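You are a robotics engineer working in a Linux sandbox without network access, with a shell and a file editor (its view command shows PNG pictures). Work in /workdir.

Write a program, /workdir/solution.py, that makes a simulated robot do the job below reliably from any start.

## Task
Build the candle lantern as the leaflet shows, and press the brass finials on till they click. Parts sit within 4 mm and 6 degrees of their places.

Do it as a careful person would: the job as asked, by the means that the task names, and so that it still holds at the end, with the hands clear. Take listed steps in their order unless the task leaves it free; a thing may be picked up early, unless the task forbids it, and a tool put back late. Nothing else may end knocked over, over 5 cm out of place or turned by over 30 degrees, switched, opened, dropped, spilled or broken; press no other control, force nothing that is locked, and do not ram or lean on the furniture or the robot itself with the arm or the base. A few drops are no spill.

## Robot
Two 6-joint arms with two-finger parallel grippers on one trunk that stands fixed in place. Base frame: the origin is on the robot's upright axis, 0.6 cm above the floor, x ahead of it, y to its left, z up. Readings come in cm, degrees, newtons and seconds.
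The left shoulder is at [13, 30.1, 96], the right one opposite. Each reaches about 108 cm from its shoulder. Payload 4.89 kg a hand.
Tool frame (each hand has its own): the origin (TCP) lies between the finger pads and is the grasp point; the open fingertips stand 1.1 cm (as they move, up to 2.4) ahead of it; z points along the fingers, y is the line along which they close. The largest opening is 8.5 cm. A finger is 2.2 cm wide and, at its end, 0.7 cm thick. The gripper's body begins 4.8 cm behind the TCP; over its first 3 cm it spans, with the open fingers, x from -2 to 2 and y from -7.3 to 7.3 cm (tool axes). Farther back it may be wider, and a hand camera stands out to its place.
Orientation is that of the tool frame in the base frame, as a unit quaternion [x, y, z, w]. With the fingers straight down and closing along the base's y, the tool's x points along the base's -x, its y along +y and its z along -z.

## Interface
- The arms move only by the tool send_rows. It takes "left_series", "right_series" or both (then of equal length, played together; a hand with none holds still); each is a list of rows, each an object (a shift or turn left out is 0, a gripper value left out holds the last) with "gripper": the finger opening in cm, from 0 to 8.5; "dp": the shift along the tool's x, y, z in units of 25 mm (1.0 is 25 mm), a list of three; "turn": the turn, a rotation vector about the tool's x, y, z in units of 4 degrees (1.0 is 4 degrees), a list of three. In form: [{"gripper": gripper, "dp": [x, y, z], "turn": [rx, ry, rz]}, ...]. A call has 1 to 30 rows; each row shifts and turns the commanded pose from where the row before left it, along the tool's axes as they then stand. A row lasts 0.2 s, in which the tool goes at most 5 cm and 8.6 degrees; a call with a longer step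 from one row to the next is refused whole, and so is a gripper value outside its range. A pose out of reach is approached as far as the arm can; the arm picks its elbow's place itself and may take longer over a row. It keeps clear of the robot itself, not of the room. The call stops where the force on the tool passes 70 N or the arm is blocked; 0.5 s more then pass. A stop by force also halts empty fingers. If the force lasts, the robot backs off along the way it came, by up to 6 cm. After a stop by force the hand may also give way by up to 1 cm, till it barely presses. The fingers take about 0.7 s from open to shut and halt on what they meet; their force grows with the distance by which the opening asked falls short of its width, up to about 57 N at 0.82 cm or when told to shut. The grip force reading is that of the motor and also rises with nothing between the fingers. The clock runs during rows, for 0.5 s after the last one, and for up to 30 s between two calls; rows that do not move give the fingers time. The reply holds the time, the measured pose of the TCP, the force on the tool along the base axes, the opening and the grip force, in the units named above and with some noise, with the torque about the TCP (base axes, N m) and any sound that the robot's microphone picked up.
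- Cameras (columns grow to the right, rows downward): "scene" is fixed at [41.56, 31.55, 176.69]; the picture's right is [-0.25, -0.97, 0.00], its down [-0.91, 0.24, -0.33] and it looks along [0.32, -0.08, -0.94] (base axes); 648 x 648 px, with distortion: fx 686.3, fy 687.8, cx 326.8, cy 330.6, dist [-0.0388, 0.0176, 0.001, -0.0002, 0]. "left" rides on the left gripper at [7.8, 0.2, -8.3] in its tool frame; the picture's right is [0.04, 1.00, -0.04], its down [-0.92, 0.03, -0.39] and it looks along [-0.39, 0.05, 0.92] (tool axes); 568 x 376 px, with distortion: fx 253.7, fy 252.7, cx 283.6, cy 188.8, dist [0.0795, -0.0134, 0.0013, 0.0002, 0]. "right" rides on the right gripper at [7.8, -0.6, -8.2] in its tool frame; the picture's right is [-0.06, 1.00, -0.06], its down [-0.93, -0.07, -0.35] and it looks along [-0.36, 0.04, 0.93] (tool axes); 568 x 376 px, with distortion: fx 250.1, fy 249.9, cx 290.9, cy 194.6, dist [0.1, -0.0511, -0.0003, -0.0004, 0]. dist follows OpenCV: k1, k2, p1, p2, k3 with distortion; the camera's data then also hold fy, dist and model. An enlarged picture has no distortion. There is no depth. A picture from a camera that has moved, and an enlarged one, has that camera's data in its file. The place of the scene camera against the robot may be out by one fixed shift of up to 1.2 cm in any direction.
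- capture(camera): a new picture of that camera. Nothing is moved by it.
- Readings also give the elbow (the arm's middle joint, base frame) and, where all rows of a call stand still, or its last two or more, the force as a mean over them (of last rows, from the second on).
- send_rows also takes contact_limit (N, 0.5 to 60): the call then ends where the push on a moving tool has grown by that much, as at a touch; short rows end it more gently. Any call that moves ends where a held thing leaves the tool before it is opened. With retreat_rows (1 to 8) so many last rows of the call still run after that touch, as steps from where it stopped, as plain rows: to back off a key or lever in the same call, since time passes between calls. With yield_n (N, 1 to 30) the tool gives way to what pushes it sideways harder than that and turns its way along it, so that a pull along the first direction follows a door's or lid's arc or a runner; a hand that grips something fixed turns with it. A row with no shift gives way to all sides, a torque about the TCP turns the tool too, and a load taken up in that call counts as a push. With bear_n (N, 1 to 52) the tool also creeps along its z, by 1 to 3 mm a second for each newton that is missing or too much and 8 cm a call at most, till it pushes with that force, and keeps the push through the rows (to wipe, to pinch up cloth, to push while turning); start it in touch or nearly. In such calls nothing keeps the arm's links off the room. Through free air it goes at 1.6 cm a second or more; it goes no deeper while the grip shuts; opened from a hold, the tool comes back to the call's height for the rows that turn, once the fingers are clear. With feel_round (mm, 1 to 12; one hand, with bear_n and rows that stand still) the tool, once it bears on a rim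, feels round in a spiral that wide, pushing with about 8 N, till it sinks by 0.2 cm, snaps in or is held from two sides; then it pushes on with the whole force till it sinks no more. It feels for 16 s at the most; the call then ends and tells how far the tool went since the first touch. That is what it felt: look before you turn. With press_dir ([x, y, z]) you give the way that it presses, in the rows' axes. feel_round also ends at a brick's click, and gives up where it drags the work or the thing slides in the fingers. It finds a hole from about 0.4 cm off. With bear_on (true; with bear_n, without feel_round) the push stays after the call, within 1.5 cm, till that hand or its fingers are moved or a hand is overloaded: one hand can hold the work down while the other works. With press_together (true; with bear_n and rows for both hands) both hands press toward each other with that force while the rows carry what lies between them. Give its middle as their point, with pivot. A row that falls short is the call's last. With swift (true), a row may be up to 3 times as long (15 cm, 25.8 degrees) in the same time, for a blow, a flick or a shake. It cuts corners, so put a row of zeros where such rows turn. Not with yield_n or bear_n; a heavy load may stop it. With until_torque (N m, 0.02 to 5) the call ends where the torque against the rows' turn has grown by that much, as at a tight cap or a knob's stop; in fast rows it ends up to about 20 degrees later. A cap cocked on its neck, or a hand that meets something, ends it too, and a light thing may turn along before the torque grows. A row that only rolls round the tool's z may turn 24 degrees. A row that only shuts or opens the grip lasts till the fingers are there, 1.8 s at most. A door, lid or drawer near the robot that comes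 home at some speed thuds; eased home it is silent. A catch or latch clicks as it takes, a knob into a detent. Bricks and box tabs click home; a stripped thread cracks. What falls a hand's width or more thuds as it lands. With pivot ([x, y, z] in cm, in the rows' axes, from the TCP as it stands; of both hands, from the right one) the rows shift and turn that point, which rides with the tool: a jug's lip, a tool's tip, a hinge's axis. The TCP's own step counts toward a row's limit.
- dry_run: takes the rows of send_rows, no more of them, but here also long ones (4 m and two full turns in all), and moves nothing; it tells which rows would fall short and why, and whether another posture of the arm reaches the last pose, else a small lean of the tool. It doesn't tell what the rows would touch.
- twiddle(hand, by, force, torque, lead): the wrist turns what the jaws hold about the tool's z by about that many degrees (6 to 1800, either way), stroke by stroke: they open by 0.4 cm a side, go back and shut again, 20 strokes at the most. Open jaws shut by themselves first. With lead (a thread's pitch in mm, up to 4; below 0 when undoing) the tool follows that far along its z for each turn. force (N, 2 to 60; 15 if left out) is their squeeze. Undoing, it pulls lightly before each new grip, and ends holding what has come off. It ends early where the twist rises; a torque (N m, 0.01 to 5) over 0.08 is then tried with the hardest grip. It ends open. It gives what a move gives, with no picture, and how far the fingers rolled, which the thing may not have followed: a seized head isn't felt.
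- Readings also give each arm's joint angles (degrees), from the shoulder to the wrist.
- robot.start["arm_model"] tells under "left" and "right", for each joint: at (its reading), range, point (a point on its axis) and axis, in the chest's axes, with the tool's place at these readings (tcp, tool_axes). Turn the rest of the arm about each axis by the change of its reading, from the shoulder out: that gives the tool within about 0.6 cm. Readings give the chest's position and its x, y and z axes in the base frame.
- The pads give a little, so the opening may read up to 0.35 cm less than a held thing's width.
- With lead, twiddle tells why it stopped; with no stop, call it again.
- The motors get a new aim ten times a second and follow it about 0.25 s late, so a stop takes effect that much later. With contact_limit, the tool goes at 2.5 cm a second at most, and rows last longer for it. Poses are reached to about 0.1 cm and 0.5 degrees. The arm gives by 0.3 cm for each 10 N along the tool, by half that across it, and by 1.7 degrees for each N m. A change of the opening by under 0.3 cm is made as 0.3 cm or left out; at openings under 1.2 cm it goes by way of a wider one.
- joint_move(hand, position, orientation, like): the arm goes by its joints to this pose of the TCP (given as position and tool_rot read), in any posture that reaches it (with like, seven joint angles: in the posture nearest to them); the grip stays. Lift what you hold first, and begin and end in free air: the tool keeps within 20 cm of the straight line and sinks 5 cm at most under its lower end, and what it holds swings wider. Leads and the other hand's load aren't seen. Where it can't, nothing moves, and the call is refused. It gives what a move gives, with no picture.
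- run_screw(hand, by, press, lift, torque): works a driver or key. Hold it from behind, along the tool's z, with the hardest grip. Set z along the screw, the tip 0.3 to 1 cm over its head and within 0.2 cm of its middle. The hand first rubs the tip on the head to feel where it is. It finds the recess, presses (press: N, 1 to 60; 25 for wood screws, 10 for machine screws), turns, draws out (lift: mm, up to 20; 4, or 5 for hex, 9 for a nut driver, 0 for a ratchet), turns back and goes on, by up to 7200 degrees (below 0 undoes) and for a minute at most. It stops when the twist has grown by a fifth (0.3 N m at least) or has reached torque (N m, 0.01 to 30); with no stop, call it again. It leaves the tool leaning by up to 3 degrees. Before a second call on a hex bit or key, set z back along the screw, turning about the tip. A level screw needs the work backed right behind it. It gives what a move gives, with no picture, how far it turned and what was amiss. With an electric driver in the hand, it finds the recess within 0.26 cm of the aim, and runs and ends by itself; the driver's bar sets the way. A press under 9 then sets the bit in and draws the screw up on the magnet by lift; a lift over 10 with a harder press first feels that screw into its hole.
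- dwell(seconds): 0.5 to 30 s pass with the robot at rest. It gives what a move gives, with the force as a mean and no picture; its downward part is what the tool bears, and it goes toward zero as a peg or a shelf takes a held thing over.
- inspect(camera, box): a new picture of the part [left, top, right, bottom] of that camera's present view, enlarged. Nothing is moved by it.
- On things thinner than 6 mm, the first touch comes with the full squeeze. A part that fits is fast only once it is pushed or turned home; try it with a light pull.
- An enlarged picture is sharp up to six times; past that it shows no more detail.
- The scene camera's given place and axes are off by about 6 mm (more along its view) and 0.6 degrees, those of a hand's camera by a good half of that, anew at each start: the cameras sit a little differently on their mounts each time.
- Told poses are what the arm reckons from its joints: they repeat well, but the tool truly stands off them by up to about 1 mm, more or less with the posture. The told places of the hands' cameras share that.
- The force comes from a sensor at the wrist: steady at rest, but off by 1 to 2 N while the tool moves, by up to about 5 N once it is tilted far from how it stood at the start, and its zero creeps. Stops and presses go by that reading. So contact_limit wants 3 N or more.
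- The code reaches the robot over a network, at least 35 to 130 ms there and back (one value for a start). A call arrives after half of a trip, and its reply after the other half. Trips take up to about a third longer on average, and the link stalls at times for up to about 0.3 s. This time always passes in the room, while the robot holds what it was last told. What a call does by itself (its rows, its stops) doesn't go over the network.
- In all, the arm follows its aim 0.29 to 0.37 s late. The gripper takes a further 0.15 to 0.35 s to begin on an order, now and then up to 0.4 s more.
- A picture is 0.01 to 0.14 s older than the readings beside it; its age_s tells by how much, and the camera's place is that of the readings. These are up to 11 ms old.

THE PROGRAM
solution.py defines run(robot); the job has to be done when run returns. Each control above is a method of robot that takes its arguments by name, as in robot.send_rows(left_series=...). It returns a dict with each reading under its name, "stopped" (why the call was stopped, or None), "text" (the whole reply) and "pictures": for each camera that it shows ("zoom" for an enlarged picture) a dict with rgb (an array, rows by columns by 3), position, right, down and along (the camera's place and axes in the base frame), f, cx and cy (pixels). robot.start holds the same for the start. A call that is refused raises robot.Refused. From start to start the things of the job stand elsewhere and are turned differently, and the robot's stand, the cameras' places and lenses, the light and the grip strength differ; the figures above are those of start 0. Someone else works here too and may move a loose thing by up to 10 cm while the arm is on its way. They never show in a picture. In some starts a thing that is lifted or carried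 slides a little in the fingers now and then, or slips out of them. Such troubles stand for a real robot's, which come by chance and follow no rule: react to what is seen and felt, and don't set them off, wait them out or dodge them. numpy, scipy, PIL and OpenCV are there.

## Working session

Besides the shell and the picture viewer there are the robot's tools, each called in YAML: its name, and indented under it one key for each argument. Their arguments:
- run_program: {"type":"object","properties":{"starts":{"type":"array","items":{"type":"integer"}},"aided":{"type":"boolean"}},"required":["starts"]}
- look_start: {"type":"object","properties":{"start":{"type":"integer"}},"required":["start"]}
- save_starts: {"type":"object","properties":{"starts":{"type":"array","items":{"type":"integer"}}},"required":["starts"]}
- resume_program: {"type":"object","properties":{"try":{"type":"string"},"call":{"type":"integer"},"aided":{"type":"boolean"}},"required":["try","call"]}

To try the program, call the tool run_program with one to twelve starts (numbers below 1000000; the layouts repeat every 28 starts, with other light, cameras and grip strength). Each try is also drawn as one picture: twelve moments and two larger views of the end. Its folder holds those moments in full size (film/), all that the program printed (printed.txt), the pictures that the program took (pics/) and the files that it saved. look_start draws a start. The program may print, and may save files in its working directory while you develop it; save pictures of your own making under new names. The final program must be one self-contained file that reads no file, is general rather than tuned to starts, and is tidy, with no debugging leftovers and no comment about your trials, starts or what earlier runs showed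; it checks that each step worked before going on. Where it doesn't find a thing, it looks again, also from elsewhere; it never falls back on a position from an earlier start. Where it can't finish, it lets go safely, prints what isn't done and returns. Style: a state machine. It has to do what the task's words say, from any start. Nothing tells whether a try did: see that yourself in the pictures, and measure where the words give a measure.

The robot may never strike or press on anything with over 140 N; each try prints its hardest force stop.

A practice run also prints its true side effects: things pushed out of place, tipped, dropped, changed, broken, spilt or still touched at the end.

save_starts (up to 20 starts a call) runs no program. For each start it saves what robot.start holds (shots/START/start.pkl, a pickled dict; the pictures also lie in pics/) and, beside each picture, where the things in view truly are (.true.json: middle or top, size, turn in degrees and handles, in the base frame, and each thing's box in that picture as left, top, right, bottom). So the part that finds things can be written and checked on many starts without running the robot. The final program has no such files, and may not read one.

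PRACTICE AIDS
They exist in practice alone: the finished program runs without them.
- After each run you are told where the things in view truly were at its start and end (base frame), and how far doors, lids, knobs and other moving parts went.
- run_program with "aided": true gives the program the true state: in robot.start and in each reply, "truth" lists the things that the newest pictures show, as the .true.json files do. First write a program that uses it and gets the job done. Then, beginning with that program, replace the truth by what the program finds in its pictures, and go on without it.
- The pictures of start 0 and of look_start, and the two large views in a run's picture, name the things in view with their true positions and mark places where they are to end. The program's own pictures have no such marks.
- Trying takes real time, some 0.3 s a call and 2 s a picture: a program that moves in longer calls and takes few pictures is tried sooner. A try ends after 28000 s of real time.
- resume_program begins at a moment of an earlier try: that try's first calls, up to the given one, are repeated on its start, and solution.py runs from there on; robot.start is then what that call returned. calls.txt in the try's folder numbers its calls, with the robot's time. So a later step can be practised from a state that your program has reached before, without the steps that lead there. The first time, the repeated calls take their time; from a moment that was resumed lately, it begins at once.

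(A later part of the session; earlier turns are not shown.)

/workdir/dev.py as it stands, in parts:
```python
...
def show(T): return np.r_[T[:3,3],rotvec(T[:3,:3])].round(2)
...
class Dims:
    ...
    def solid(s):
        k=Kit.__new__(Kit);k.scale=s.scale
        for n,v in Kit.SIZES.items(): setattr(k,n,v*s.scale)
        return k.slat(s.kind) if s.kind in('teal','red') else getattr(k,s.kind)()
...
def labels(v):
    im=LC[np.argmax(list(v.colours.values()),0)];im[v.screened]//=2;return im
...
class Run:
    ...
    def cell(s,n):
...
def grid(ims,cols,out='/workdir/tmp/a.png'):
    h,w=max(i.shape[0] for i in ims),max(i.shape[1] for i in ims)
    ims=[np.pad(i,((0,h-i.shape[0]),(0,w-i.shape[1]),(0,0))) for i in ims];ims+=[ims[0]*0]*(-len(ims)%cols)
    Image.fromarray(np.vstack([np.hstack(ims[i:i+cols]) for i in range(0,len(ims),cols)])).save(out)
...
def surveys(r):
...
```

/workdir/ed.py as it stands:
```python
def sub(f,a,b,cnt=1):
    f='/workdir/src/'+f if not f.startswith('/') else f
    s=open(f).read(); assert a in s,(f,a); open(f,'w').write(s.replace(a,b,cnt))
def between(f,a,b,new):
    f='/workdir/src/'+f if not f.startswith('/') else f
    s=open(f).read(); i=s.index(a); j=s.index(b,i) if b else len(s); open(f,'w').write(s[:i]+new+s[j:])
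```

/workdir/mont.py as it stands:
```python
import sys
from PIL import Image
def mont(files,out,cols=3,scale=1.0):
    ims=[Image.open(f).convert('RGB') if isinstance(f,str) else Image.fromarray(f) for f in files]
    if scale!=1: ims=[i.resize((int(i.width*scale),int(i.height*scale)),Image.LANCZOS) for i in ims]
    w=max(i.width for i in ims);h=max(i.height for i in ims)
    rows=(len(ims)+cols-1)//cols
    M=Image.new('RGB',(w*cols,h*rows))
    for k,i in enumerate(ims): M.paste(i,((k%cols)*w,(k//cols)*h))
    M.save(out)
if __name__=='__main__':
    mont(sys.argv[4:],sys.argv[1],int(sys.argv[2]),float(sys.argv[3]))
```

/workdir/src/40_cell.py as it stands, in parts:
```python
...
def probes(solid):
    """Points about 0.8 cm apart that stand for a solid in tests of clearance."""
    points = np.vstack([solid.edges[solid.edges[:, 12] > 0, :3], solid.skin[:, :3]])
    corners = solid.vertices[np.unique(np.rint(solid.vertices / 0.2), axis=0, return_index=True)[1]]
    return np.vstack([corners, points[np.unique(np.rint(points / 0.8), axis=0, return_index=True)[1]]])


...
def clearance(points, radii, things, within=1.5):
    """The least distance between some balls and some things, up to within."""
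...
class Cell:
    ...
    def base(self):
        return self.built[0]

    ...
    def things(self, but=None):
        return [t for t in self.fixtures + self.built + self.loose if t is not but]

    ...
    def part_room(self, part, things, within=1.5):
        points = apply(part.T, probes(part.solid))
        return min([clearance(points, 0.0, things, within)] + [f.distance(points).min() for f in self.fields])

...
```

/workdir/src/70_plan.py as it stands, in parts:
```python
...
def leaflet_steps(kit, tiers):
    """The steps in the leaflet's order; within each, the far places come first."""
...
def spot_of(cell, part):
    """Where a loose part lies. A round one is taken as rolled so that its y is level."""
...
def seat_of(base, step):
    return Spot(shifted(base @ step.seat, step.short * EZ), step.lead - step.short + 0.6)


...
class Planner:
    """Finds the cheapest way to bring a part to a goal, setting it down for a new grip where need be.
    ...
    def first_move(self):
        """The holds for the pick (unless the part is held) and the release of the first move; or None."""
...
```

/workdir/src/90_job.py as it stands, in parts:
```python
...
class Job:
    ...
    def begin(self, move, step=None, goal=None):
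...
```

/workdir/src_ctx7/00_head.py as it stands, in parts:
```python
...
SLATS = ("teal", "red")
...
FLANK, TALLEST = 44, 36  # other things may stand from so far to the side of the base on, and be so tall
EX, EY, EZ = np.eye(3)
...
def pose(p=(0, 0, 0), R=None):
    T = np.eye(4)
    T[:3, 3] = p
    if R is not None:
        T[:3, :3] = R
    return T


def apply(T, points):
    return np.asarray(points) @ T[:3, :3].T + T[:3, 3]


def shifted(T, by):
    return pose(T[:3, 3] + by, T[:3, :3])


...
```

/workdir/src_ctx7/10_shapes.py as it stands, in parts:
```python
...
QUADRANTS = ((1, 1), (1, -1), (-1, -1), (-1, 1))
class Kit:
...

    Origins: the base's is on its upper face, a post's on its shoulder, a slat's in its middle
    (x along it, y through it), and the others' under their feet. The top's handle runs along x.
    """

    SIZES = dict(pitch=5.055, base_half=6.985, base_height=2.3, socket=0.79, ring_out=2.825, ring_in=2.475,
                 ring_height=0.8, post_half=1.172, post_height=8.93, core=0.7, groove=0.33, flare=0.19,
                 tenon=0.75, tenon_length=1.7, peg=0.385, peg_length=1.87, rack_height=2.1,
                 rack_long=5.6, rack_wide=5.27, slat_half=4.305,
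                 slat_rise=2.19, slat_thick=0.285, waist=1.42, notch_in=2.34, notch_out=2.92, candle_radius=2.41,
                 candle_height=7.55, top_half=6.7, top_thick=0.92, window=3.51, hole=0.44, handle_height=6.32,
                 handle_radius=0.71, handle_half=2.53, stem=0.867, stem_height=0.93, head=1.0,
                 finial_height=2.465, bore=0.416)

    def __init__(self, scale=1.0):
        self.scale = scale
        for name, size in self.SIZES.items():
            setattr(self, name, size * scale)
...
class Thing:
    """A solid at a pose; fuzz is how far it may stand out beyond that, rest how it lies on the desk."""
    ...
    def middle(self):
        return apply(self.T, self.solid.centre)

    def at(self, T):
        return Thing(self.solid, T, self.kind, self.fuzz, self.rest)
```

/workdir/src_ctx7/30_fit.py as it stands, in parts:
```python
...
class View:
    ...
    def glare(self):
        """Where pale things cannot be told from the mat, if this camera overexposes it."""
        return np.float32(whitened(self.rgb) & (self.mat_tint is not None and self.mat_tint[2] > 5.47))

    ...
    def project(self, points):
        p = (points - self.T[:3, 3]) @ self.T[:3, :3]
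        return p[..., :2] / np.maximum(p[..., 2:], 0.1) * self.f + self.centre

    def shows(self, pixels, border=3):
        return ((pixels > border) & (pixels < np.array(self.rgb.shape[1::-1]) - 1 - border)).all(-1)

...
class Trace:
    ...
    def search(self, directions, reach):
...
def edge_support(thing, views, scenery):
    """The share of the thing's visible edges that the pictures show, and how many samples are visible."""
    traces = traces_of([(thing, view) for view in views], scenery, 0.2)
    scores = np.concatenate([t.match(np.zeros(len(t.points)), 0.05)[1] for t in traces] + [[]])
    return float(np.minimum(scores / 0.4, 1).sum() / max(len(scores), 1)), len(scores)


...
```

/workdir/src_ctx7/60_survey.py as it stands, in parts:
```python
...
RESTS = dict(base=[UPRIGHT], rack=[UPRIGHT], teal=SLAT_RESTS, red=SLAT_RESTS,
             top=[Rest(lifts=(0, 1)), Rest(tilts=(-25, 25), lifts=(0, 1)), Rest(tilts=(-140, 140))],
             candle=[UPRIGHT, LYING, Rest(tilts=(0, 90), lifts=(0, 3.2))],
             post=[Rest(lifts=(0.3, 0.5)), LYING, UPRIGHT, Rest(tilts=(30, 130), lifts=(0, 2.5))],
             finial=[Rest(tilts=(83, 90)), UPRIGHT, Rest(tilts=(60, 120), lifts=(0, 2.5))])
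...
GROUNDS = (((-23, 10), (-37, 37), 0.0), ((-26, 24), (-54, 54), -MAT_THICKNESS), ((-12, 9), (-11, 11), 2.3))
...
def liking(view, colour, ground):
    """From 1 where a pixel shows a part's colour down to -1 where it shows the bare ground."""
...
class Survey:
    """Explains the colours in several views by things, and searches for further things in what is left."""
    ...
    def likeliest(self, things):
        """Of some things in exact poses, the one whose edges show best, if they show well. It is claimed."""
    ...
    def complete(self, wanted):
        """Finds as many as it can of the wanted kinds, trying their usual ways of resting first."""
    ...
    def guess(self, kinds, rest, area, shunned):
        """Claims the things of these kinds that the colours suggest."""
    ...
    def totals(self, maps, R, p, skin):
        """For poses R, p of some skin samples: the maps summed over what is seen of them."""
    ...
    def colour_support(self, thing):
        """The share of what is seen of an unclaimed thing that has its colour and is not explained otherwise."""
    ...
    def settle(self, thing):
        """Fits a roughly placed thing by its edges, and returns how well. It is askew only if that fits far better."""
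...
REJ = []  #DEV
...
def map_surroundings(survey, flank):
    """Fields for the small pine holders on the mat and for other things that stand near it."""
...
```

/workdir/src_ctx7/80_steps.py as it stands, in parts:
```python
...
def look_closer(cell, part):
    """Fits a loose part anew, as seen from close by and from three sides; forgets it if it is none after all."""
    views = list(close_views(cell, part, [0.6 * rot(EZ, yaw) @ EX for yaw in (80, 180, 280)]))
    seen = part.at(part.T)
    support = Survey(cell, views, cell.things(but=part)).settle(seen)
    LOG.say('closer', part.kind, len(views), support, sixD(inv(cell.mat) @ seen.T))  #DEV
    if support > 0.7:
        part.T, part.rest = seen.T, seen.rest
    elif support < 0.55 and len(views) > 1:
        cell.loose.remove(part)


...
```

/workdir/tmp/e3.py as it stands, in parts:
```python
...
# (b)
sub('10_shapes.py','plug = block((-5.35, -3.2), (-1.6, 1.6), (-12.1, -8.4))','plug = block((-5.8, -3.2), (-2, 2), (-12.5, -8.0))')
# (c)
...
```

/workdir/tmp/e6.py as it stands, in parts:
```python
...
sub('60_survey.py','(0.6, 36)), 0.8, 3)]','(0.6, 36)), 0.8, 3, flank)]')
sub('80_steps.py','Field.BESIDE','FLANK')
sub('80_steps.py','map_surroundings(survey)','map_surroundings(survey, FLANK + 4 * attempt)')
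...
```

View /workdir/tmp/a.png

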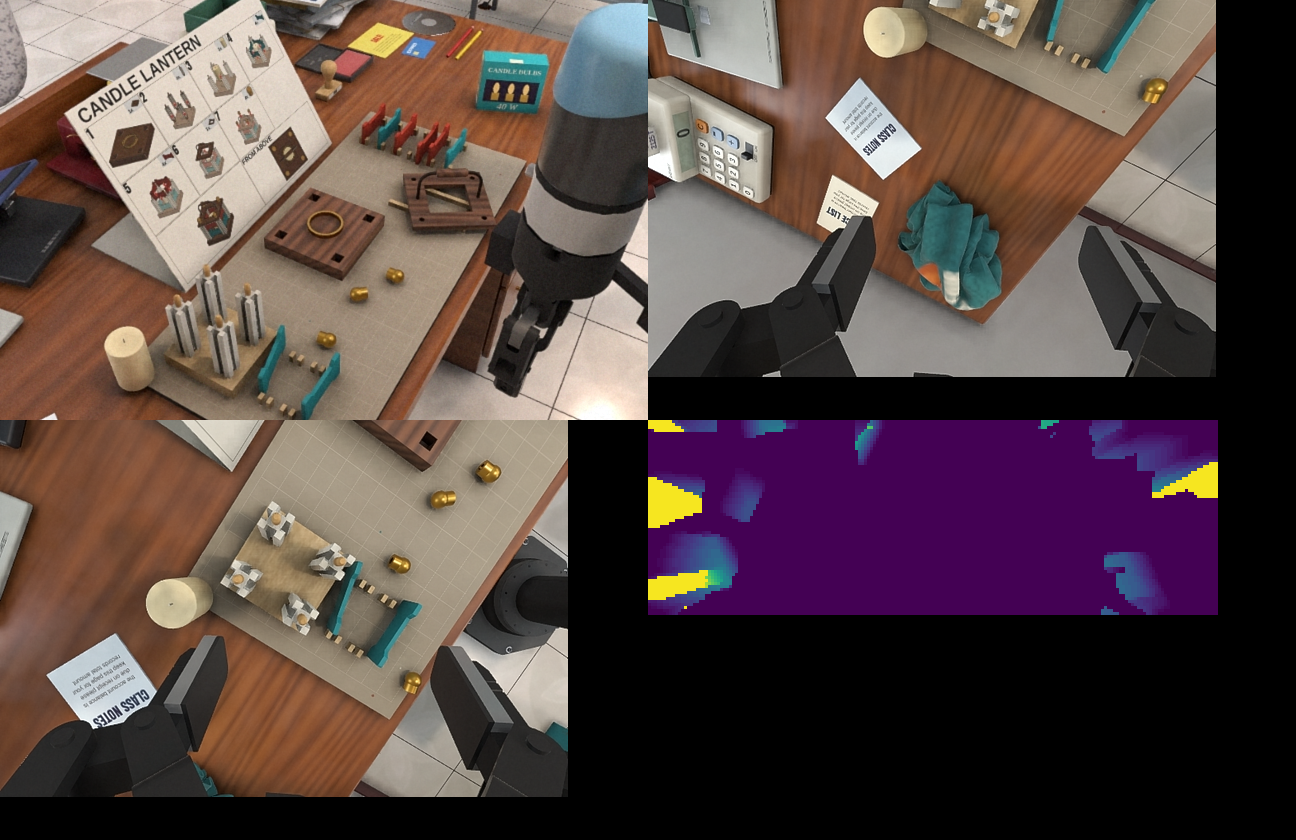

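```bash
cd /workdir && cat > tmp/x.py <<'E'
from dev import *
r=Run('031_start126')
b,c0,views=next(surveys(r));c1=r.cell(min(k for k in r.V if k>b))
c=r.cell(100)
c.fields=map_surroundings(Survey(c1,views,c1.things()),FLANK)
for t in c.loose+c.fixtures+c.built: print(t.kind,show(inv(c.mat)@t.T))
steps=leaflet_steps(c.kit,SLATS)
p=[t for t in c.loose if t.kind=='post'][0]
P=Planner(c,'post',[spot_of(c,p)],[seat_of(c.base.T,steps[3])])
print(np.isfinite(P.costs[0]).sum(),np.isfinite(P.costs[1]).sum(),P.spots[0].lead);print(P.first_move() is not None,len(P.tested),collections.Counter(e[0] for e in P.tested))
print(np.isfinite(P.costs[0]).sum(),np.isfinite(P.costs[1]).sum())
print([(o.kind,clearance(apply(p.T,probes(p.solid))+1.2*EZ,0.0,[o],3)) for o in c.loose if o is not p])
for z in range(0,10): print(z,c.part_room(p.at(shifted(p.T,z*EZ)),c.things(but=p),5),end=';')
E
./py tmp/x.py; awk '$1>=38 && $1<=51' runs/031_start126/log.txt | grep -v "  > " | cut -c1-1800
```

```text
top [-13.66 -16.13   1.06  -0.03   0.02  32.18]
candle [ 8.25 34.38  0.    0.03 -0.43 88.9 ]
teal [  3.01 -28.4    2.19   0.01  -1.07  90.42]
red [  6.25 -28.4    2.17   0.8   -0.33 -89.55]
teal [-14.04  24.97   2.19  -0.08  -0.09  90.22]
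red [ -0.23 -28.39   2.18   1.07   0.07 -89.84]
teal [ -6.61  24.68   2.19   0.35  -0.43 104.18]
red [ -4.79 -27.86   2.16   0.06   0.09 -89.83]
teal [ -9.98 -28.41   2.17   0.84   0.92  89.94]
red [ -6.74 -28.42   2.18  -0.6    0.83 -89.88]
finial [-20.8   29.96   1.01  87.91  12.26  10.01]
finial [ -9.37  17.8    1.    72.21 -61.61 -63.92]
finial [-12.23   2.68   1.08  69.04 -69.49 -69.55]
finial [-11.38   7.69   0.85  40.73  86.53 104.81]
post [  39.61   66.5     1.15   41.65 -100.69 -100.82]
leaflet [ 11.97  -1.58  -0.69  46.38 -47.24 -81.35]
rack [  0.71  25.69   0.04   0.38   1.33 179.94]
base [ 0.01 -0.04  2.29  0.    0.   -0.18]
post [ 4.99  4.91  2.29  0.    0.   -0.18]
post [ 4.96 -5.02  2.29  0.    0.   -0.18]
post [-4.96 -4.98  2.29  0.    0.   -0.18]
0 217 2.4
False 0 Counter()
0 217
[('top', 3.0), ('candle', 3.0), ('teal', 3.0), ('red', 3.0), ('teal', 3.0), ('red', 3.0), ('teal', 3.0), ('red', 3.0), ('teal', 3.0), ('red', 3.0), ('finial', 3.0), ('finial', 3.0), ('finial', 3.0), ('finial', 3.0)]
0 5.0;1 5.0;2 5.0;3 5.0;4 5.0;5 5.0;6 5.0;7 5.0;8 5.0;9 5.0;38 54   freer top 0.85 0.84 [0.0, -0.0, 0.01, -0.01, 0.01, -0.0]
38 54   freer post 0.56 0.86 [0.08, 0.7, 0.07, -0.22, -0.16, -1.21]
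38 54   freer teal 0.87 0.86 [0.01, 0.01, 0.02, -0.22, -0.32, 0.08]
38 54   freer red 0.87 0.87 [-0.01, -0.01, 0.02, 0.24, 0.11, 0.04]
38 54   freer red 0.88 0.89 [-0.01, 0.04, 0.07, 1.6, 0.06, -0.07]
38 54   freer teal 0.76 0.81 [0.64, 0.12, 0.49, 5.0, -4.49, -0.18]
38 54   freer finial 0.85 0.85 [0.03, -0.13, 0.05, 1.61, 1.27, -6.85]
38 54   freer post 0.64 0.68 [-1.36, -0.41, 0.24, -11.05, 12.04, -10.01]
38 54   freer top 0.83 0.83 [-0.0, -0.0, -0.0, -0.0, -0.02, -0.01]
38 54   freer teal 0.86 0.87 [-0.0, -0.0, -0.0, -0.0, -0.05, 0.01]
38 54   freer red 0.86 0.87 [0.0, 0.0, -0.0, 0.02, 0.03, 0.02]
38 54   freer red 0.87 0.88 [-0.04, 0.03, 0.15, 1.56, 1.16, 0.04]
38 54   freer teal 0.76 0.81 [-0.33, 0.09, 0.66, 5.39, 13.36, 1.08]
38 54   freer finial 0.87 0.87 [-0.0, 0.03, -0.01, -0.07, 0.14, -1.16]
38 54   freer post 0.65 0.65 [-0.17, -0.89, -0.06, -9.57, 0.86, -16.51]
38 54 stock 0 [('top', [-13.7, -16.1, 4.5], (0.86, 1155, 0.87, False)), ('candle', [8.2, 34.4, 3.7], (0.93, 488, 0.49, False)), ('post', [3.8, 22.8, 6.6], (0.89, 891, 0.45, False)), ('post', [-2.4, 22.8, 6.6], (0.87, 869, 0.3, False)), ('post', [-2.4, 28.5, 6.6], (0.89, 862, 0.38, False)), ('rack', [0.7, 25.7, 1.1], (0.83, 534, 0.55, False)), ('teal', [3.0, -28.4, 2.2], (0.87, 1173, 0.82, False)), ('red', [6.2, -28.4, 2.2], (0.87, 1143, 0.73, False)), ('teal', [-14.0, 25.0, 2.2], (0.94, 981, 0.9, False)), ('red', [-0.2, -28.4, 2.2], (0.9, 950, 0.72, False)), ('teal', [-6.6, 24.7, 2.2], (0.91, 807, 0.86, False)), ('red', [-4.8, -27.9, 2.2], (0.89, 421, 0.8, False)), ('teal', [-10.0, -28.4, 2.2], (0.77, 409, 0.82, False)), ('red', [-6.7, -28.4, 2.2], (0.94, 377, 0.77, False)), ('finial', [-20.5, 28.8, 1.0], (0.86, 473, 0.81, False)), ('finial', [-10.6, 17.6, 1.0], (0.95, 398, 0.81, False)), ('finial', [-13.4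, 2.7, 1.1], (0.91, 495, 0.79, False)), ('finial', [-10.5, 8.5, 1.1], (0.95, 282, 0.8, False)), ('post', [36.4, 69.7, 1.2], (0.66, 289, 0.77, False))] [('post', (0.27, 681, 0.25, False)), ('rack', (0.41, 518, 0.42, False)), ('rack', (0.35, 493, 0.26, False)), ('post', (0.19, 848, 0.32, False)), ('post', (0.25, 1114, 0.16, False)), ('post', (0.16, 560, 0.57, False))]
39 54 wick scene 0.3199999928474426
45 96 closer post 3 0.97 [-2.39, 22.83, 2.1, 0.02, 0.03, 86.53]
51 105   freer post 0.56 0.52 [1.44, 0.03, 0.72, -6.03, -16.41, -8.06]
51 105 closer post 3 0.56 [35.3, 74.6, 1.12, 86.75, 23.81, 23.59]
51 105 PREPARE cpu 48
51 105 PLAN cpu 51
51 105 move left post post [0.06, 1.8] [0.0, 1.8] [-16.0, 43.0, 69.0, 112.0, 90.0, -10.0] [-3.0, 48.0, 60.0, 108.0, 90.0, 5.0] [0.0, 0.0, 8.04, 0.0, 180.0, 0.0]
51 105 PICK cpu 51
```

```bash
cd /workdir && sed -n 1,268p src/60_survey.py
```

```text
# ---------------------------------------------------------------- finding the parts

# A way to rest: the ranges of the turn about y, of the tilt about x that follows it, and of the lowest point's height.
Rest = collections.namedtuple("Rest", "turns tilts lifts", defaults=((0, 0),) * 3)
UPRIGHT, LYING, ANYHOW = Rest(), Rest(tilts=(90, 90)), Rest((-90, 90), (0, 130), (-MAT_THICKNESS, 14))
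SLAT_RESTS = [UPRIGHT, Rest(tilts=(35, 90), lifts=(0, 2.2)), Rest(tilts=(0, 40), lifts=(0, 1)),
              Rest((90, 90), (0, 90), (0, 1))]
RESTS = dict(base=[UPRIGHT], rack=[UPRIGHT], teal=SLAT_RESTS, red=SLAT_RESTS,
             top=[Rest(lifts=(0, 1)), Rest(tilts=(-25, 25), lifts=(0, 1)), Rest(tilts=(-140, 140))],
             candle=[UPRIGHT, LYING, Rest(tilts=(0, 90), lifts=(0, 3.2))],
             post=[Rest(lifts=(0.3, 0.5)), LYING, UPRIGHT, Rest(tilts=(30, 130), lifts=(0, 2.5))],
             finial=[Rest(tilts=(83, 90)), UPRIGHT, Rest(tilts=(60, 120), lifts=(0, 2.5))])
SEARCH_ORDER = (("base",), ("top",), ("candle",), ("post",), ("rack",), SLATS, ("finial",))

# Where to search, in the mat's frame: the ranges of x and y, and the height of the ground.
GROUNDS = (((-23, 10), (-37, 37), 0.0), ((-26, 24), (-54, 54), -MAT_THICKNESS), ((-12, 9), (-11, 11), 2.3))

# For each colour of the parts: what speaks for or against it, and the widest patch that the parts can make.
LIKES = dict(wood=(dict(wood=1, desk=0.4, mat=-1), 24), wax=(dict(wax=1, pine=0.3, mat=-0.3, desk=-1), 8),
             grey=(dict(grey=1, wax=0.5, mat=-0.3, pine=-0.8, desk=-1), 5.5), pine=(dict(pine=1, mat=-1, desk=-1), 16),
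             teal=(dict(teal=1, mat=-1, desk=-1), 11), red=(dict(red=1, mat=-1, desk=-1), 11),
             brass=(dict(brass=1, pine=0.1, desk=-0.2, mat=-1), 5))


def spins(axis, degrees):
    return Rotation.from_rotvec(np.outer(degrees, axis), degrees=True).as_matrix()


def liking(view, colour, ground):
    """From 1 where a pixel shows a part's colour down to -1 where it shows the bare ground."""
    if colour not in LIKES:
        return np.full(view.rgb.shape[:2], 0.32, np.float32)
    weights, widest = LIKES[colour]
    value = sum(weights.get(name, -0.25) * share for name, share in view.colours.items())
    value *= 1 - view.glare * (colour in PALE)
    radius = widest / 2 * view.f * max(-view.T[2, 2], 0.3) / max(view.T[2, 3] - ground - 8, 5)
    patches = (cv2.blur(view.colours[colour], (5, 5)) > 0.4).astype(np.uint8)
    cores = cv2.distanceTransform(patches, cv2.DIST_L2, 3) > radius
    wide = cv2.distanceTransform((~cores).astype(np.uint8), cv2.DIST_L2, 3) < 1.3 * radius
    return np.where(wide, np.minimum(value, 0), value)


class Survey:
    """Explains the colours in several views by things, and searches for further things in what is left."""

    def __init__(self, cell, views, known):
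        self.cell, self.views = cell, views
        self.liking = functools.cache(lambda view, colour: liking(view, colour, cell.table))
        self.begin(known)

    def begin(self, known):
        self.known = []
        self.depths = [np.where(view.screened, 0, 1e3).astype(np.float32) for view in self.views]
        self.claims = [np.zeros_like(depth) for depth in self.depths]
        for thing in known:
            self.claim(thing)

    def claim(self, thing):
        self.known.append(thing)
        for view, depths, claims in zip(self.views, self.depths, self.claims):
            for window, depth, colour in view.draw(thing):
                front = depth < depths[window]
                depths[window][front] = depth[front]
                claims[window][front] = self.liking(view, colour)[window][front].clip(0, 1)

    def likeliest(self, things):
        """Of some things in exact poses, the one whose edges show best, if they show well. It is claimed."""
        support = functools.partial(fitness, views=self.views, scenery=self.known)
        things = sorted(things, key=support)[-4:]
        for thing in things:
            fit([(thing, view) for view in self.views], [Play([thing], (0.1, 0.1, 0.4), 2)], self.known, (0.5, 0.2))
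        best = max(things, key=support, default=None)
        LOG.say('likeliest', *[(support(t), self.colour_support(t)) for t in things])  #DEV
        if best is None or support(best) < 0.7:
            return []
        self.claim(best)
        return [best]

    def complete(self, wanted):
        """Finds as many as it can of the wanted kinds, trying their usual ways of resting first."""
        given, found = list(self.known), []
        searches = [(kinds, RESTS[kinds[0]][choice], ground)
                    for choice, ground, kinds in itertools.product(range(len(SLAT_RESTS)), GROUNDS, SEARCH_ORDER)
                    if choice < len(RESTS[kinds[0]])]
        searches += [(kinds, ANYHOW, ground) for ground, kinds in itertools.product(GROUNDS[:0:-1], SEARCH_ORDER)
                     if len(RESTS[kinds[0]]) > 1]
        for kinds, rest, (*area, height) in searches:
            shunned = []
            if rest is not ANYHOW:
                rest = rest._replace(lifts=np.add(rest.lifts, height))
            while len(shunned) < 4:
                missing = collections.Counter(wanted) - collections.Counter(t.kind for t in found)
                guesses = self.guess([k for k in missing.elements() if k in kinds], rest, area, shunned)
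                if not guesses:
                    break
                for thing in guesses:
                    self.settle(thing)
                for thing in guesses:
                    (found if self.confirms(thing) else shunned).append(thing)
                self.begin(given + found)
        return found

    def guess(self, kinds, rest, area, shunned):
        """Claims the things of these kinds that the colours suggest."""
        guesses = []
        while kinds:
            kind = max(kinds, key=kinds.count)
            thing = self.search(kind, rest, area, shunned)
            if thing is None or self.colour_support(thing) < 0.2:
                kinds = [k for k in kinds if k != kind]
            else:
                kinds.remove(kind)
                guesses.append(thing)
                self.claim(thing)
        return guesses

    def search(self, kind, rest, area, shunned):
        """The thing of this kind, resting in this way, that explains most of what is left; or None."""
        solid, random = self.cell.kit.solids[kind], self.cell.random
        colour = solid.colours[0]
        gains = [self.liking(view, colour) - claims for view, claims in zip(self.views, self.claims)]
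        for (view, gain), thing in itertools.product(zip(self.views, gains), shunned):
            for window, depth, _ in view.draw(thing):
                gain[window][np.isfinite(depth) & (gain[window] > 0)] *= 0.8
        skin = random.permutation(solid.skin[solid.skin_colour == colour] - np.r_[solid.centre, 0, 0, 0])
        corners = solid.vertices[ConvexHull(solid.vertices).vertices] - solid.centre

        def poses(tries):
            """Turns and middles for rows of x, y, lift, heading, tilt and turn."""
            R = Rotation.from_euler("ZXY", tries[:, 3:], degrees=True).as_matrix()
            return R, tries[:, :3] + np.outer(self.cell.table - (R[:, 2] @ corners.T).min(1), EZ)

        low, high = np.array([(-1e3, 1e3), (-1e3, 1e3), rest.lifts, (-1e3, 1e3), rest.tilts, rest.turns]).T
        tries = random.uniform(low, high, (6000 if rest is ANYHOW else 2000, 6))
        R, middles = poses(tries)
        tallest = np.ptp(R[:, 2] @ corners.T, axis=1).max()
        seeds = self.seeds(gains, np.array([*area, np.add(rest.lifts, (0, tallest))]))
        if len(seeds) < 5:
            return None
        spots = np.einsum("nij,nj->ni", R, random.choice(skin, len(tries))[:, :3])
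        tries[:, :3] += random.choice(seeds, len(tries)) - 0.7 * spots - middles
        strides = np.array([1, 1, 0.7, 60 / solid.radius, 25, 25])
        for size in np.geomspace(0.9, 0.05, 32 if rest is ANYHOW else 16):
            tries = tries.clip(low, high)
            gain = self.totals(gains, *poses(tries), skin[:round(36 / size ** 0.6)])
            elite = tries[np.argsort(-gain)[:round(6 + 40 * size)]]
            steps = random.normal(size=(220, 6)) * strides * size * random.choice([0.3, 1], (220, 6))
            better, worse = elite[np.sort(random.integers(len(elite), size=(2, 80)), 0)]
            steps[:80] = 0.2 * steps[:80] + better - worse
            steps[:, 3] += 180 * (random.random(220) < 0.08)
            tries = np.vstack([elite, random.choice(elite, 220) + steps])
        (R,), (p,) = poses(tries[:1])
        return Thing(solid, pose(p - R @ solid.centre, R), kind, rest=rest)

    def seeds(self, gains, space):
        """Points within a space over the mat that show unexplained colour from most sides."""
        points = []
        for view, gain, depths in zip(self.views, gains, self.depths):
            pixels = self.cell.random.permutation(np.argwhere((gain > 0.5) & (depths > 0)))[:2500, ::-1]
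            rays = np.column_stack([pixels - view.centre, np.full(len(pixels), view.f)]) @ view.T[:3, :3].T
            drop = self.cell.table + self.cell.random.uniform(*space[2], len(rays)) - view.T[2, 3]
            points.append(view.T[:3, 3] + rays * (drop / rays[:, 2])[:, None])
        points = np.vstack(points)
        local = apply(inv(self.cell.mat), points)
        points = points[((local >= space[:, 0]) & (local <= space[:, 1])).all(1)][:30000]
        if not len(points):
            return points
        votes = sum(sample(gain * (depths > 0), view.project(points)[None])[0]
                    for view, gain, depths in zip(self.views, gains, self.depths))
        return points[votes >= min(np.percentile(votes, 75), 0.6 * votes.max())]

    def totals(self, maps, R, p, skin):
        """For poses R, p of some skin samples: the maps summed over what is seen of them."""
        total = np.zeros(len(p))
        R, skin = R.astype(np.float32).transpose(0, 2, 1), skin.astype(np.float32)
        points, normals = skin[:, :3] @ R + p[:, None].astype(np.float32), skin[:, 3:] @ R
        for view, depths, values in zip(self.views, self.depths, maps):
            T = view.T.astype(np.float32)
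            rows = view.shows(view.project(p), -150)
            if rows.any():
                rays = points[rows] - T[:3, 3]
                local = rays @ T[:3, :3]
                pixels = local[..., :2] / local[..., 2:].clip(0.1) * view.f + view.centre.astype(np.float32)
                weight = (-np.einsum("nkd,nkd->nk", rays, normals[rows]) / np.linalg.norm(rays[:, :1], axis=2)).clip(0)
                weight *= local[..., 2] < sample(depths, pixels, how=cv2.INTER_NEAREST) + 0.1
                total[rows] += (weight * sample(values, pixels)).sum(1)
        return total / len(skin)

    def colour_support(self, thing):
        """The share of what is seen of an unclaimed thing that has its colour and is not explained otherwise."""
        colour = thing.solid.colours[0]
        skin = thing.solid.skin[thing.solid.skin_colour == colour] - np.r_[thing.solid.centre, 0, 0, 0]
        gains = [self.liking(view, colour) - claims for view, claims in zip(self.views, self.claims)]
        telling = [1 - view.glare * (colour in PALE) for view in self.views]
        gain, area = (self.totals(maps, thing.T[None, :3, :3], thing.middle[None], skin) for maps in (gains, telling))
        return float(gain[0] / (area[0] + 0.01))

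    def lookalikes(self, thing, rest):
        """The poses of a thing that its colour alone does not tell apart."""
        R, solid = thing.T[:3, :3], thing.solid
        if thing.kind == "finial":
            tilts = (45, 87, 125, 160) if rest is ANYHOW else (87,)
            turns = [R, np.eye(3)] + [rot(EZ, heading(R[:, 2]) + yaw) @ rot(EX, tilt)
                                      for yaw in range(0, 360, 45) for tilt in tilts]
        elif thing.kind in SLATS and np.ptp(rest.tilts):
            turns = [R @ rot(EX, tilt) for tilt in (0, 12, -12, 24, -24)]
        else:
            yaws = dict(top=(0, 90), rack=(0, 90), post=(0, 30, 60) if R[2, 2] > 0.9 else (0, 180))
            turns = [rot(EZ, yaw) @ R for yaw in yaws.get(thing.kind, (0,))]
        for R in turns:
            T = pose(thing.middle - R @ solid.centre, R)
            lift = apply(T, solid.vertices)[:, 2].min() - self.cell.table
            yield Thing(solid, shifted(T, (np.clip(lift, *rest.lifts) - lift) * EZ), rest=rest)

    def settle(self, thing):
        """Fits a roughly placed thing by its edges, and returns how well. It is askew only if that fits far better."""
        views = [view for view in self.views if view.shows(view.project(thing.middle), -20)]
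        others = [t for t in self.known if t is not thing]
        reaches = (min(0.3 + 0.1 * thing.solid.radius, 1.0), 0.4, 0.2)

        def best_of(trials):
            for trial in trials:
                fit([(trial, view) for view in views], [resting_play(trial)], others, reaches)
            return max(((fitness(trial, views, others), trial) for trial in trials), key=lambda result: result[0])

        support, usual = best_of(list(self.lookalikes(thing, thing.rest)))
        thing.T = usual.T
        if 0.45 < support < 0.88 and thing.kind not in ("base", "rack"):
            better, askew = best_of([best_of(list(self.lookalikes(thing, ANYHOW)))[1]])
            LOG.say('  freer', thing.kind, support, better, sixD(inv(thing.T) @ askew.T))  #DEV
            if better > max(support + 0.06, 0.75):
                support, thing.T, thing.rest = better, askew.T, ANYHOW
        return support

    def confirms(self, thing):
        """Whether a thing has the right edges and colour, and room to be there. Only then it stays claimed."""
        self.begin([t for t in self.known if t is not thing])
        support, count = edge_support(thing, self.views, self.known)
        sunk = (clearance(thing.middle[None], 0.0, self.cell.fixtures[:1]) < 0.4 or thing.kind in SLATS
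                and clearance(apply(thing.T, probes(thing.solid)), 0.0, self.cell.built) < -0.4)
        thing.dbg = (round(support, 2), count, round(self.colour_support(thing), 2), sunk)  #DEV
        if support < 0.62 or count < 25 or sunk or self.colour_support(thing) < 0.2:
            REJ.append((thing.kind, thing.dbg))  #DEV
            return False
        self.claim(thing)
        return True

    def adjust(self, things, cameras):
        """Brings the views of these cameras into line with all the things that were found, and fits those anew."""
        groups = [group for group in ([view for view in self.views if view.camera == c] for c in cameras) if group]
        plays = [resting_play(thing) for thing in things] + [Play(group, 0.15, 0.3) for group in groups]
        fit(list(itertools.product(things + [self.cell.base], self.views)), plays, self.known, (0.35, 0.25))
        leaflet = self.cell.fixtures[:1]
        fit(list(itertools.product(leaflet, self.views)), [Play(leaflet, 0.5, 1)], self.known, (1.0, 0.5, 0.3))
        for thing in things:
            self.settle(thing)
        self.begin(list(self.known))


REJ = []  #DEV
def resting_play(thing):
    tilt = min(0.4 + np.ptp(thing.rest.tilts) / 4, 12 if thing.rest is ANYHOW else 6)
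    rise = min(0.04 + np.ptp(thing.rest.lifts) / 4, 0.4)
    return Play([thing], (0.5, 0.5, rise), (tilt, tilt, 12), pose(thing.middle))


def lies_on_base(cell, part):
```

```bash
cd /workdir && cat > tmp/x.py <<'E'
from dev import *
r=Run('031_start126')
b,c,views=next(surveys(r))
print([v.camera for v in views],[round(float(v.glare.mean()),2) if hasattr(v.glare,'mean') else v.glare for v in views])
for seed in range(5):
    c.random=np.random.default_rng(seed)
    s=Survey(c,views,c.things());t0=time.time()
    f=s.complete(['top','candle'])
    g=s.guess(['post']*4,RESTS['post'][0],GROUNDS[0][:2],[])
    print([apply(inv(c.mat),t.middle).round(1).tolist() for t in g],[round(s.settle(t),2) for t in g],[apply(inv(c.mat),t.middle).round(1).tolist() for t in g],round(time.time()-t0))
v=[views[1],views[2],views[-1]]
grid([cv2.resize(x,(430,300)) for x in [u.rgb for u in v]+[labels(u) for u in v]+[cv2.cvtColor(((s.liking(u,'grey')+1)*127).astype(np.uint8),cv2.COLOR_GRAY2RGB) for u in v]],3)
E
./py tmp/x.py
```

```text
['left', 'left', 'left', 'left', 'left', 'right', 'right', 'scene', 'scene', 'scene'] [0.0, 0.0, 0.0, 0.0, 0.0, 0.0, 0.0, 0.0, 0.0, 0.0]
[[4.1, 22.7, 6.6], [-2.4, 28.5, 6.6], [-2.6, 21.9, 6.6]] [0.88, 0.89, 0.86] [[3.9, 22.9, 6.5], [-2.4, 28.6, 6.6], [-2.3, 22.9, 6.6]] 4
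[[-1.8, 21.1, 6.6], [4.1, 22.7, 6.6]] [0.66, 0.85] [[-1.6, 22.0, 6.5], [3.9, 22.9, 6.5]] 4
[[4.0, 22.8, 6.5], [-2.4, 28.5, 6.4]] [0.88, 0.89] [[3.9, 22.9, 6.5], [-2.4, 28.6, 6.6]] 3
[[4.1, 22.7, 6.6], [-2.4, 28.6, 6.6], [-2.4, 21.7, 6.5]] [0.88, 0.89, 0.86] [[3.9, 22.9, 6.5], [-2.4, 28.6, 6.6], [-2.3, 22.9, 6.6]] 4
[[3.9, 22.9, 6.4], [-2.1, 28.6, 6.6], [-2.6, 22.1, 6.6]] [0.89, 0.89, 0.86] [[3.9, 22.9, 6.5], [-2.4, 28.6, 6.6], [-2.3, 22.9, 6.6]] 4
```

View /workdir/tmp/a.png

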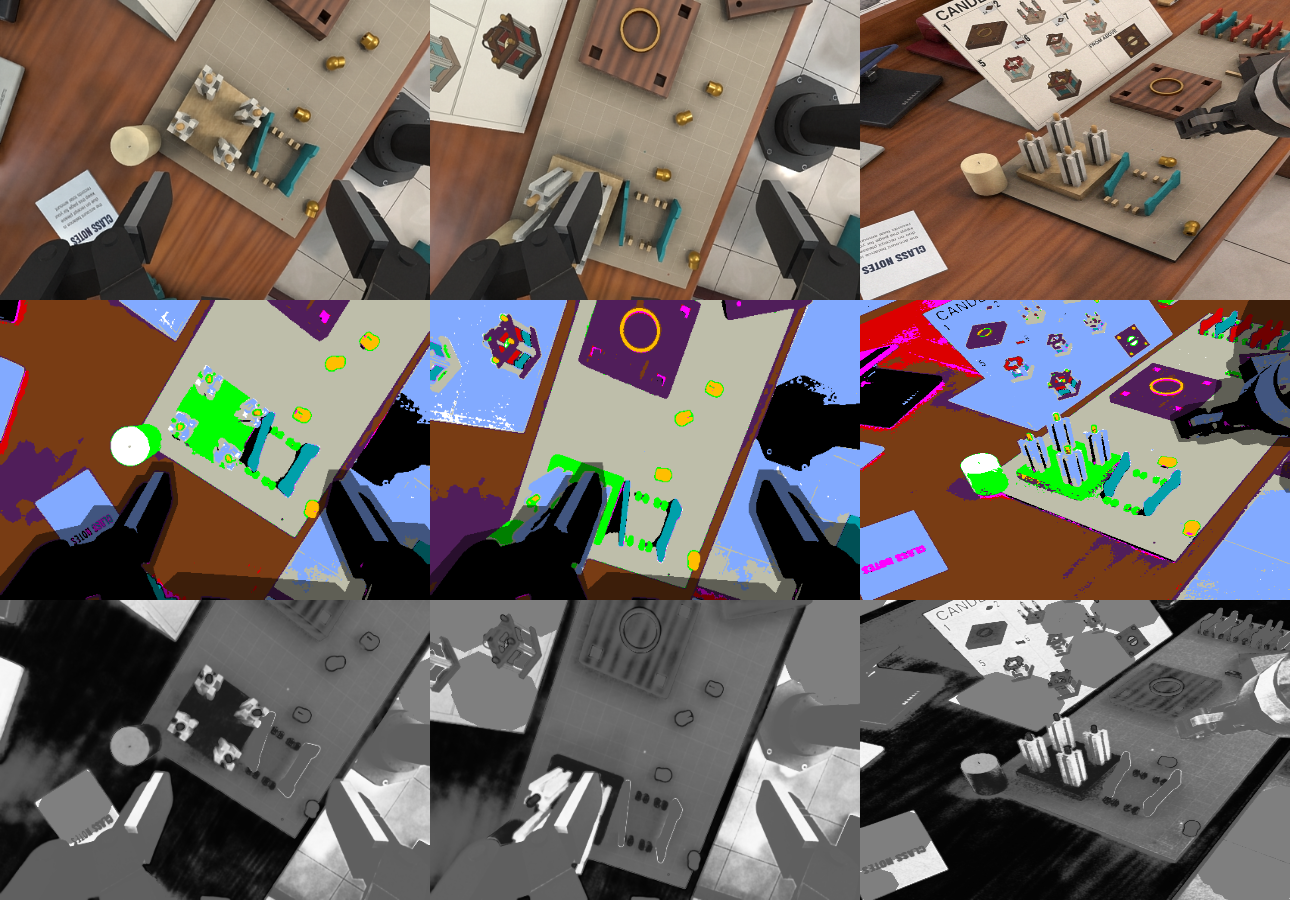

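```bash
cd /workdir && cat > tmp/x.py <<'E'
from dev import *
r=Run('031_start126')
b,c,views=next(surveys(r))
s=Survey(c,views,c.things());t0=time.time()
f=s.complete(['top','candle'])
g=s.guess(['post']*4,RESTS['post'][0],GROUNDS[0][:2],[])
[s.settle(t) for t in g];s.begin(list(s.known))
print(len(g))
def tot(t):
    skin=t.solid.skin[t.solid.skin_colour=='grey']-np.r_[t.solid.centre,0,0,0]
    gains=[s.liking(v,'grey')-cl for v,cl in zip(s.views,s.claims)]
    return [round(float(s.totals([g*(i==j) for j,g in enumerate(gains)],t.T[None,:3,:3],t.middle[None],skin)[0]),2) for i in range(len(views))]
for k in range(4):
    t=s.search('post',RESTS['post'][0],GROUNDS[0][:2],[]);print(apply(inv(c.mat),t.middle),s.colour_support(t),tot(t))
t=Thing(t.solid,c.mat@pose((3.9,28.6,2.1)),'post',rest=RESTS['post'][0]);print(s.settle(t),apply(inv(c.mat),t.middle),s.colour_support(t),tot(t))
ims=[]
for u in views:
    p=u.project(t.middle).astype(int)
    if u.shows(p):
        sl=np.s_[max(p[1]-60,0):p[1]+60,max(p[0]-60,0):p[0]+60]
        ims.append(np.vstack([cv2.resize(x[sl],(200,200)) for x in (u.rgb,labels(u),cv2.cvtColor(((s.liking(u,'grey')+1)*127).astype(np.uint8),cv2.COLOR_GRAY2RGB))]))
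grid(ims,len(ims))
E
./py tmp/x.py
```

```text
3
[ 10.373 -14.079   6.435] 0.0652341066474132 [0.0, 0.0, 0.0, -0.02, -0.05, 0.0, -0.09, 0.08, 0.08, 0.08]
[-23.353  -0.03    6.627] 0.30086376312425434 [0.0, 0.0, -0.0, 0.07, 0.05, 0.0, 0.0, 0.0, 0.0, 0.0]
[-22.736  20.863   6.635] 0.1599330744965339 [0.0, 0.08, 0.14, 0.0, 0.0, 0.0, 0.0, 0.0, -0.06, -0.06]
[ 10.773 -14.355   6.435] 0.05753152280166622 [0.0, 0.0, 0.0, -0.01, -0.07, 0.0, -0.1, 0.09, 0.09, 0.09]
0.8547043489766467 [ 3.962 28.556  6.433] 0.23421777310637495 [0.0, 0.01, 0.0, 0.0, 0.0, 0.0, 0.0, 0.0, 0.05, 0.05]
```

View /workdir/tmp/a.png

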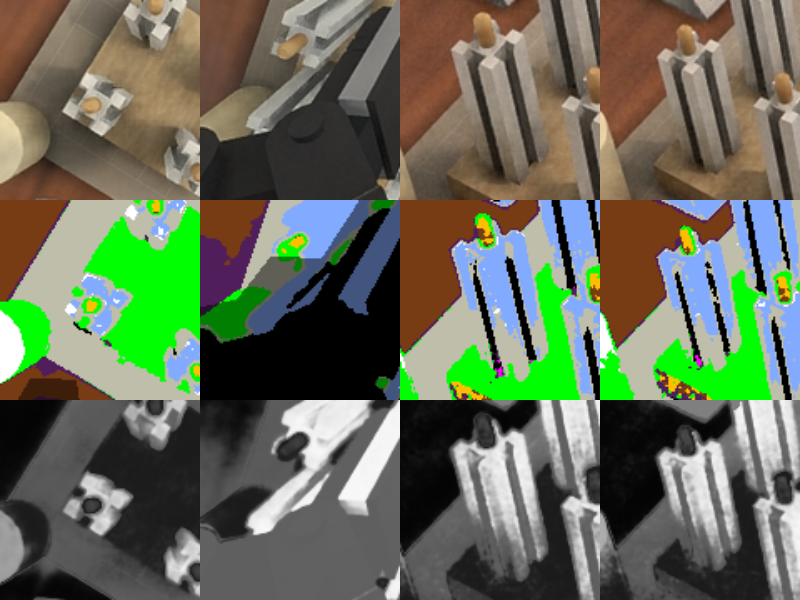

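```bash
cd /workdir && cat > tmp/e.py <<'E'
exec(open('ed.py').read())
sub('10_shapes.py', '''                 rack_long=5.6, rack_wide=5.27, slat_half=4.305,
''', '''                 rack_long=5.6, rack_wide=5.27, rack_margin=2.4, slat_half=4.305,
''')
sub('60_survey.py', '''        """Claims the things of these kinds that the colours suggest."""
        guesses = []
        while kinds:
''', '''        """Claims the things of these kinds that the rack's sockets or the colours suggest."""
        guesses = []
        while "post" in kinds and (posts := self.likeliest(self.racked())):
            kinds.remove("post")
            guesses += posts
        while kinds:
''')
sub('60_survey.py', '''    def search(self, kind, rest, area, shunned):''', '''    def racked(self):
        """Yields posts as they would stand in those of the rack's sockets that are not known to hold one."""
        kit = self.cell.kit
        for rack, (a, b) in itertools.product([t for t in self.known if t.kind == "rack"], QUADRANTS):
            socket = a * (kit.rack_long - kit.rack_margin), b * (kit.rack_wide - kit.rack_margin), kit.rack_height
            post = Thing(kit.solids["post"], rack.T @ pose(socket), "post", rest=RESTS["post"][0])
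            if clearance(post.middle[None], 0.0, self.known) > 0.5:
                yield post

    def search(self, kind, rest, area, shunned):''')
between('60_survey.py', '''        support, count = edge_support(thing, self.views, self.known)
        sunk =''', '''            REJ.append((thing.kind''', '''        support, count = edge_support(thing, self.views, self.known)
        x, y, _ = apply(inv(self.cell.mat), thing.middle)
        outside = sum(not (xs[0] < x < xs[1] and ys[0] < y < ys[1]) for xs, ys, _ in GROUNDS[:2])
        sunk = (clearance(thing.middle[None], 0.0, self.cell.fixtures[:1]) < 0.4 or thing.kind in SLATS
                and clearance(apply(thing.T, probes(thing.solid)), 0.0, self.cell.built) < -0.4)
        thing.dbg = (round(support, 2), count, round(self.colour_support(thing), 2), sunk)  #DEV
        if (support < (0.62, 0.66, 0.8)[outside] or count < 25 or sunk
                or self.colour_support(thing) < (0.08 if support > 0.8 else 0.2)):
''')
sub('80_steps.py','elif support < 0.55 and len(views) > 1:','elif support < 0.64 and len(views) > 1:')
E
python3 tmp/e.py && ./mk.sh && grep -h "closer" runs/0[23]*/log.txt | awk '$6<0.8 {print $4,$5,$6}' | sort | uniq -c | tr '\n' ';'; cat tmp/det.sh; cat tmp/det.py | head -40; sed -n '/^def surveys/,/^def /p' dev.py
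```

```text
2691 solution.py
      3 candle 3 0.64;      1 candle 3 0.66;      1 candle 3 0.79;      1 finial 0 0.0;      8 post 0 0.0;      1 post 3 0.56;      1 post 3 0.64;      1 post 3 0.66;      1 post 3 0.68;      2 post 3 0.69;      2 post 3 0.7;      1 post 3 0.71;      1 post 3 0.72;      1 post 3 0.74;      3 post 3 0.75;      1 post 3 0.77;      1 post 3 0.78;      1 post 3 0.79;      1 red 3 0.32;      1 red 3 0.41;      1 red 3 0.45;      2 red 3 0.46;      1 red 3 0.52;      1 red 3 0.65;      1 red 3 0.67;      1 red 3 0.68;      1 red 3 0.71;      3 red 3 0.72;      2 red 3 0.73;      1 red 3 0.74;      1 red 3 0.75;      1 red 3 0.76;      1 red 3 0.79;      1 teal 3 0.35;      1 teal 3 0.74;      1 teal 3 0.78;      1 teal 3 0.79;      1 top 3 0.61;      1 top 3 0.79;./py tmp/det.py 0 1 2 3 4 5 6 7 8 > tmp/o1.txt & ./py tmp/det.py 37 10 11 12 13 14 15 16 17 57 > tmp/o2.txt; wait; cat tmp/o1.txt tmp/o2.txt | sed "s/'//g" | cut -c1-330
from dev import *
KIND={'grooved post':'post','teal slat':'teal','red slat':'red','pillar candle':'candle','lantern top':'top','brass finial':'finial'}
WANT=['top','candle','rack']+['post','teal','red','finial']*4
def detect(s):
    cell,V=survey_log(s);cell.random=np.random.default_rng(1)
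    L=find_leaflet(cell,V['all'][1:]+V['leaflet']);tiers=read_tiers(L,V['leaflet'])
    cell.fixtures=[L]
    views=V['survey']+V['tile'];t0=time.time()
    S=Survey(cell,views,[cell.base,L]);found=S.complete(WANT);S.adjust(found,['scene','right'])
    for f in found: f.dbg=(round(edge_support(f,views,S.known)[0],2),)+f.dbg[1:]
    out=[]
    for t in truth(s):
        c=[f for f in found if f.kind==KIND[t['name']]]
        e=min([np.linalg.norm(f.middle-t['centre']) for f in c]+[99])
        if e>.35: out.append((KIND[t['name']],float(round(e,2)),apply(inv(cell.mat),t['centre']).round().tolist()))
    t1=time.time();F=map_surroundings(S,99);m=measure_mat(S)
    print(s,tiers[0],'n',len(found),'t',round(t1-t0),round(time.time()-t1),m.ravel(),out,[(f.kind,f.dbg) for f in found if (f.dbg[0]<.72 or f.dbg[2]<.3) and f.kind!='rack'],'rej',dict(collections.Counter(r[0] for r in REJ)),flush=True);REJ.clear()
    pickle.dump(([(f.kind,f.T,tuple(f.rest)) for f in found],L.T,tiers,[f.__dict__ for f in F],m),open(f'tmp/found{s}.pkl','wb'))
for s in (list(map(int,sys.argv[1:])) or SURV): detect(s)
def surveys(r):
    "(cell, views) of each survey of a run"
    a=None
    for l in open(r.dir+'/log.txt'):
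        w=l.split()
        if len(w)>3 and w[2]=='SURVEY': a=int(w[0])
        if len(w)>3 and w[2]=='stock':
            b=int(w[0]);yield b,r.cell(b),[r.view(n) for n in r.V if a<n<=b]
```

```bash
cd /workdir && cat > tmp/x.py <<'E'
import glob,re,ast
for f in sorted(glob.glob('runs/0[23]*/log.txt')):
    for l in open(f):
        if ' stock ' in l:
            for m in re.finditer(r"\('(\w+)', \[([^\]]*)\], \(([^)]*)\)\)",l):
                x,y,z=map(float,m.group(2).split(','));s=m.group(3).split(',')
                if not(-23<x<10 and abs(y)<37) or (float(s[0])<.68 and m.group(1)!='rack'): print(f[5:-8],m.group(1),(x,y,z),s[:3])
E
python3 tmp/x.py; grep "closer \(candle\|top\|post\) 3 0.6" runs/0[23]*/log.txt | cut -c1-120
```

```text
021_start29 red (20.3, -48.6, 1.5) ['0.68', ' 313', ' 0.67']
021_start29 red (21.2, -49.0, 0.1) ['0.66', ' 437', ' 0.71']
022_start7 finial (12.2, 15.3, -0.6) ['0.83', ' 71', ' 0.54']
023_start31 candle (-3.4, 41.0, 1.4) ['0.97', ' 420', ' 0.58']
023_start31 teal (-6.3, 55.6, -0.7) ['0.62', ' 270', ' 0.79']
025_start41 finial (44.5, -14.8, 0.6) ['0.82', ' 34', ' 0.82']
030_start58 candle (-4.3, 14.3, 3.9) ['0.67', ' 782', ' 0.63']
030_start58 post (4.0, 29.7, 6.9) ['0.65', ' 814', ' 0.53']
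031_start126 post (36.4, 69.7, 1.2) ['0.66', ' 289', ' 0.77']
031_start85 red (-5.1, -38.6, -0.1) ['0.87', ' 1001', ' 0.81']
031_start85 red (20.7, -49.2, 0.3) ['0.63', ' 425', ' 0.72']
031_start85 red (20.6, -49.0, 0.7) ['0.63', ' 533', ' 0.71']
031_start85 red (21.0, -49.7, -0.4) ['0.62', ' 421', ' 0.64']
runs/023_start30/log.txt:88 214 closer post 3 0.64 [-1.3, -7.3, 1.28, 80.02, -53.09, -54.32]
runs/023_start31/log.txt:609 1510 closer top 3 0.61 [-10.89, -14.18, 1.11, -0.11, -0.29, 173.29]
runs/025_start41/log.txt:43 93 closer candle 3 0.64 [-19.8, 26.61, 0.06, 0.03, 0.13, 98.75]
runs/025_start41/log.txt:79 183 closer candle 3 0.64 [-19.78, 26.61, 7.72, -136.35, 117.45, 0.04]
runs/025_start41/log.txt:107 264 closer post 3 0.66 [-2.4, 23.47, 2.18, -0.01, -0.08, 90.13]
runs/025_start41/log.txt:142 359 closer candle 3 0.64 [-19.78, 26.63, 7.71, 158.02, -85.7, 0.03]
runs/025_start41/log.txt:155 382 closer post 3 0.69 [3.94, 23.43, 2.14, 0.01, -0.11, -90.16]
runs/025_start41/log.txt:203 499 closer candle 3 0.66 [-19.78, 26.63, 7.7, 167.25, -66.32, -0.02]
runs/025_start41/log.txt:210 508 closer post 3 0.68 [-2.41, 23.42, 2.18, -0.08, -0.01, 89.87]
runs/025_start41/log.txt:217 524 closer post 3 0.69 [3.93, 23.42, 2.15, 0.03, -0.07, -89.81]
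```

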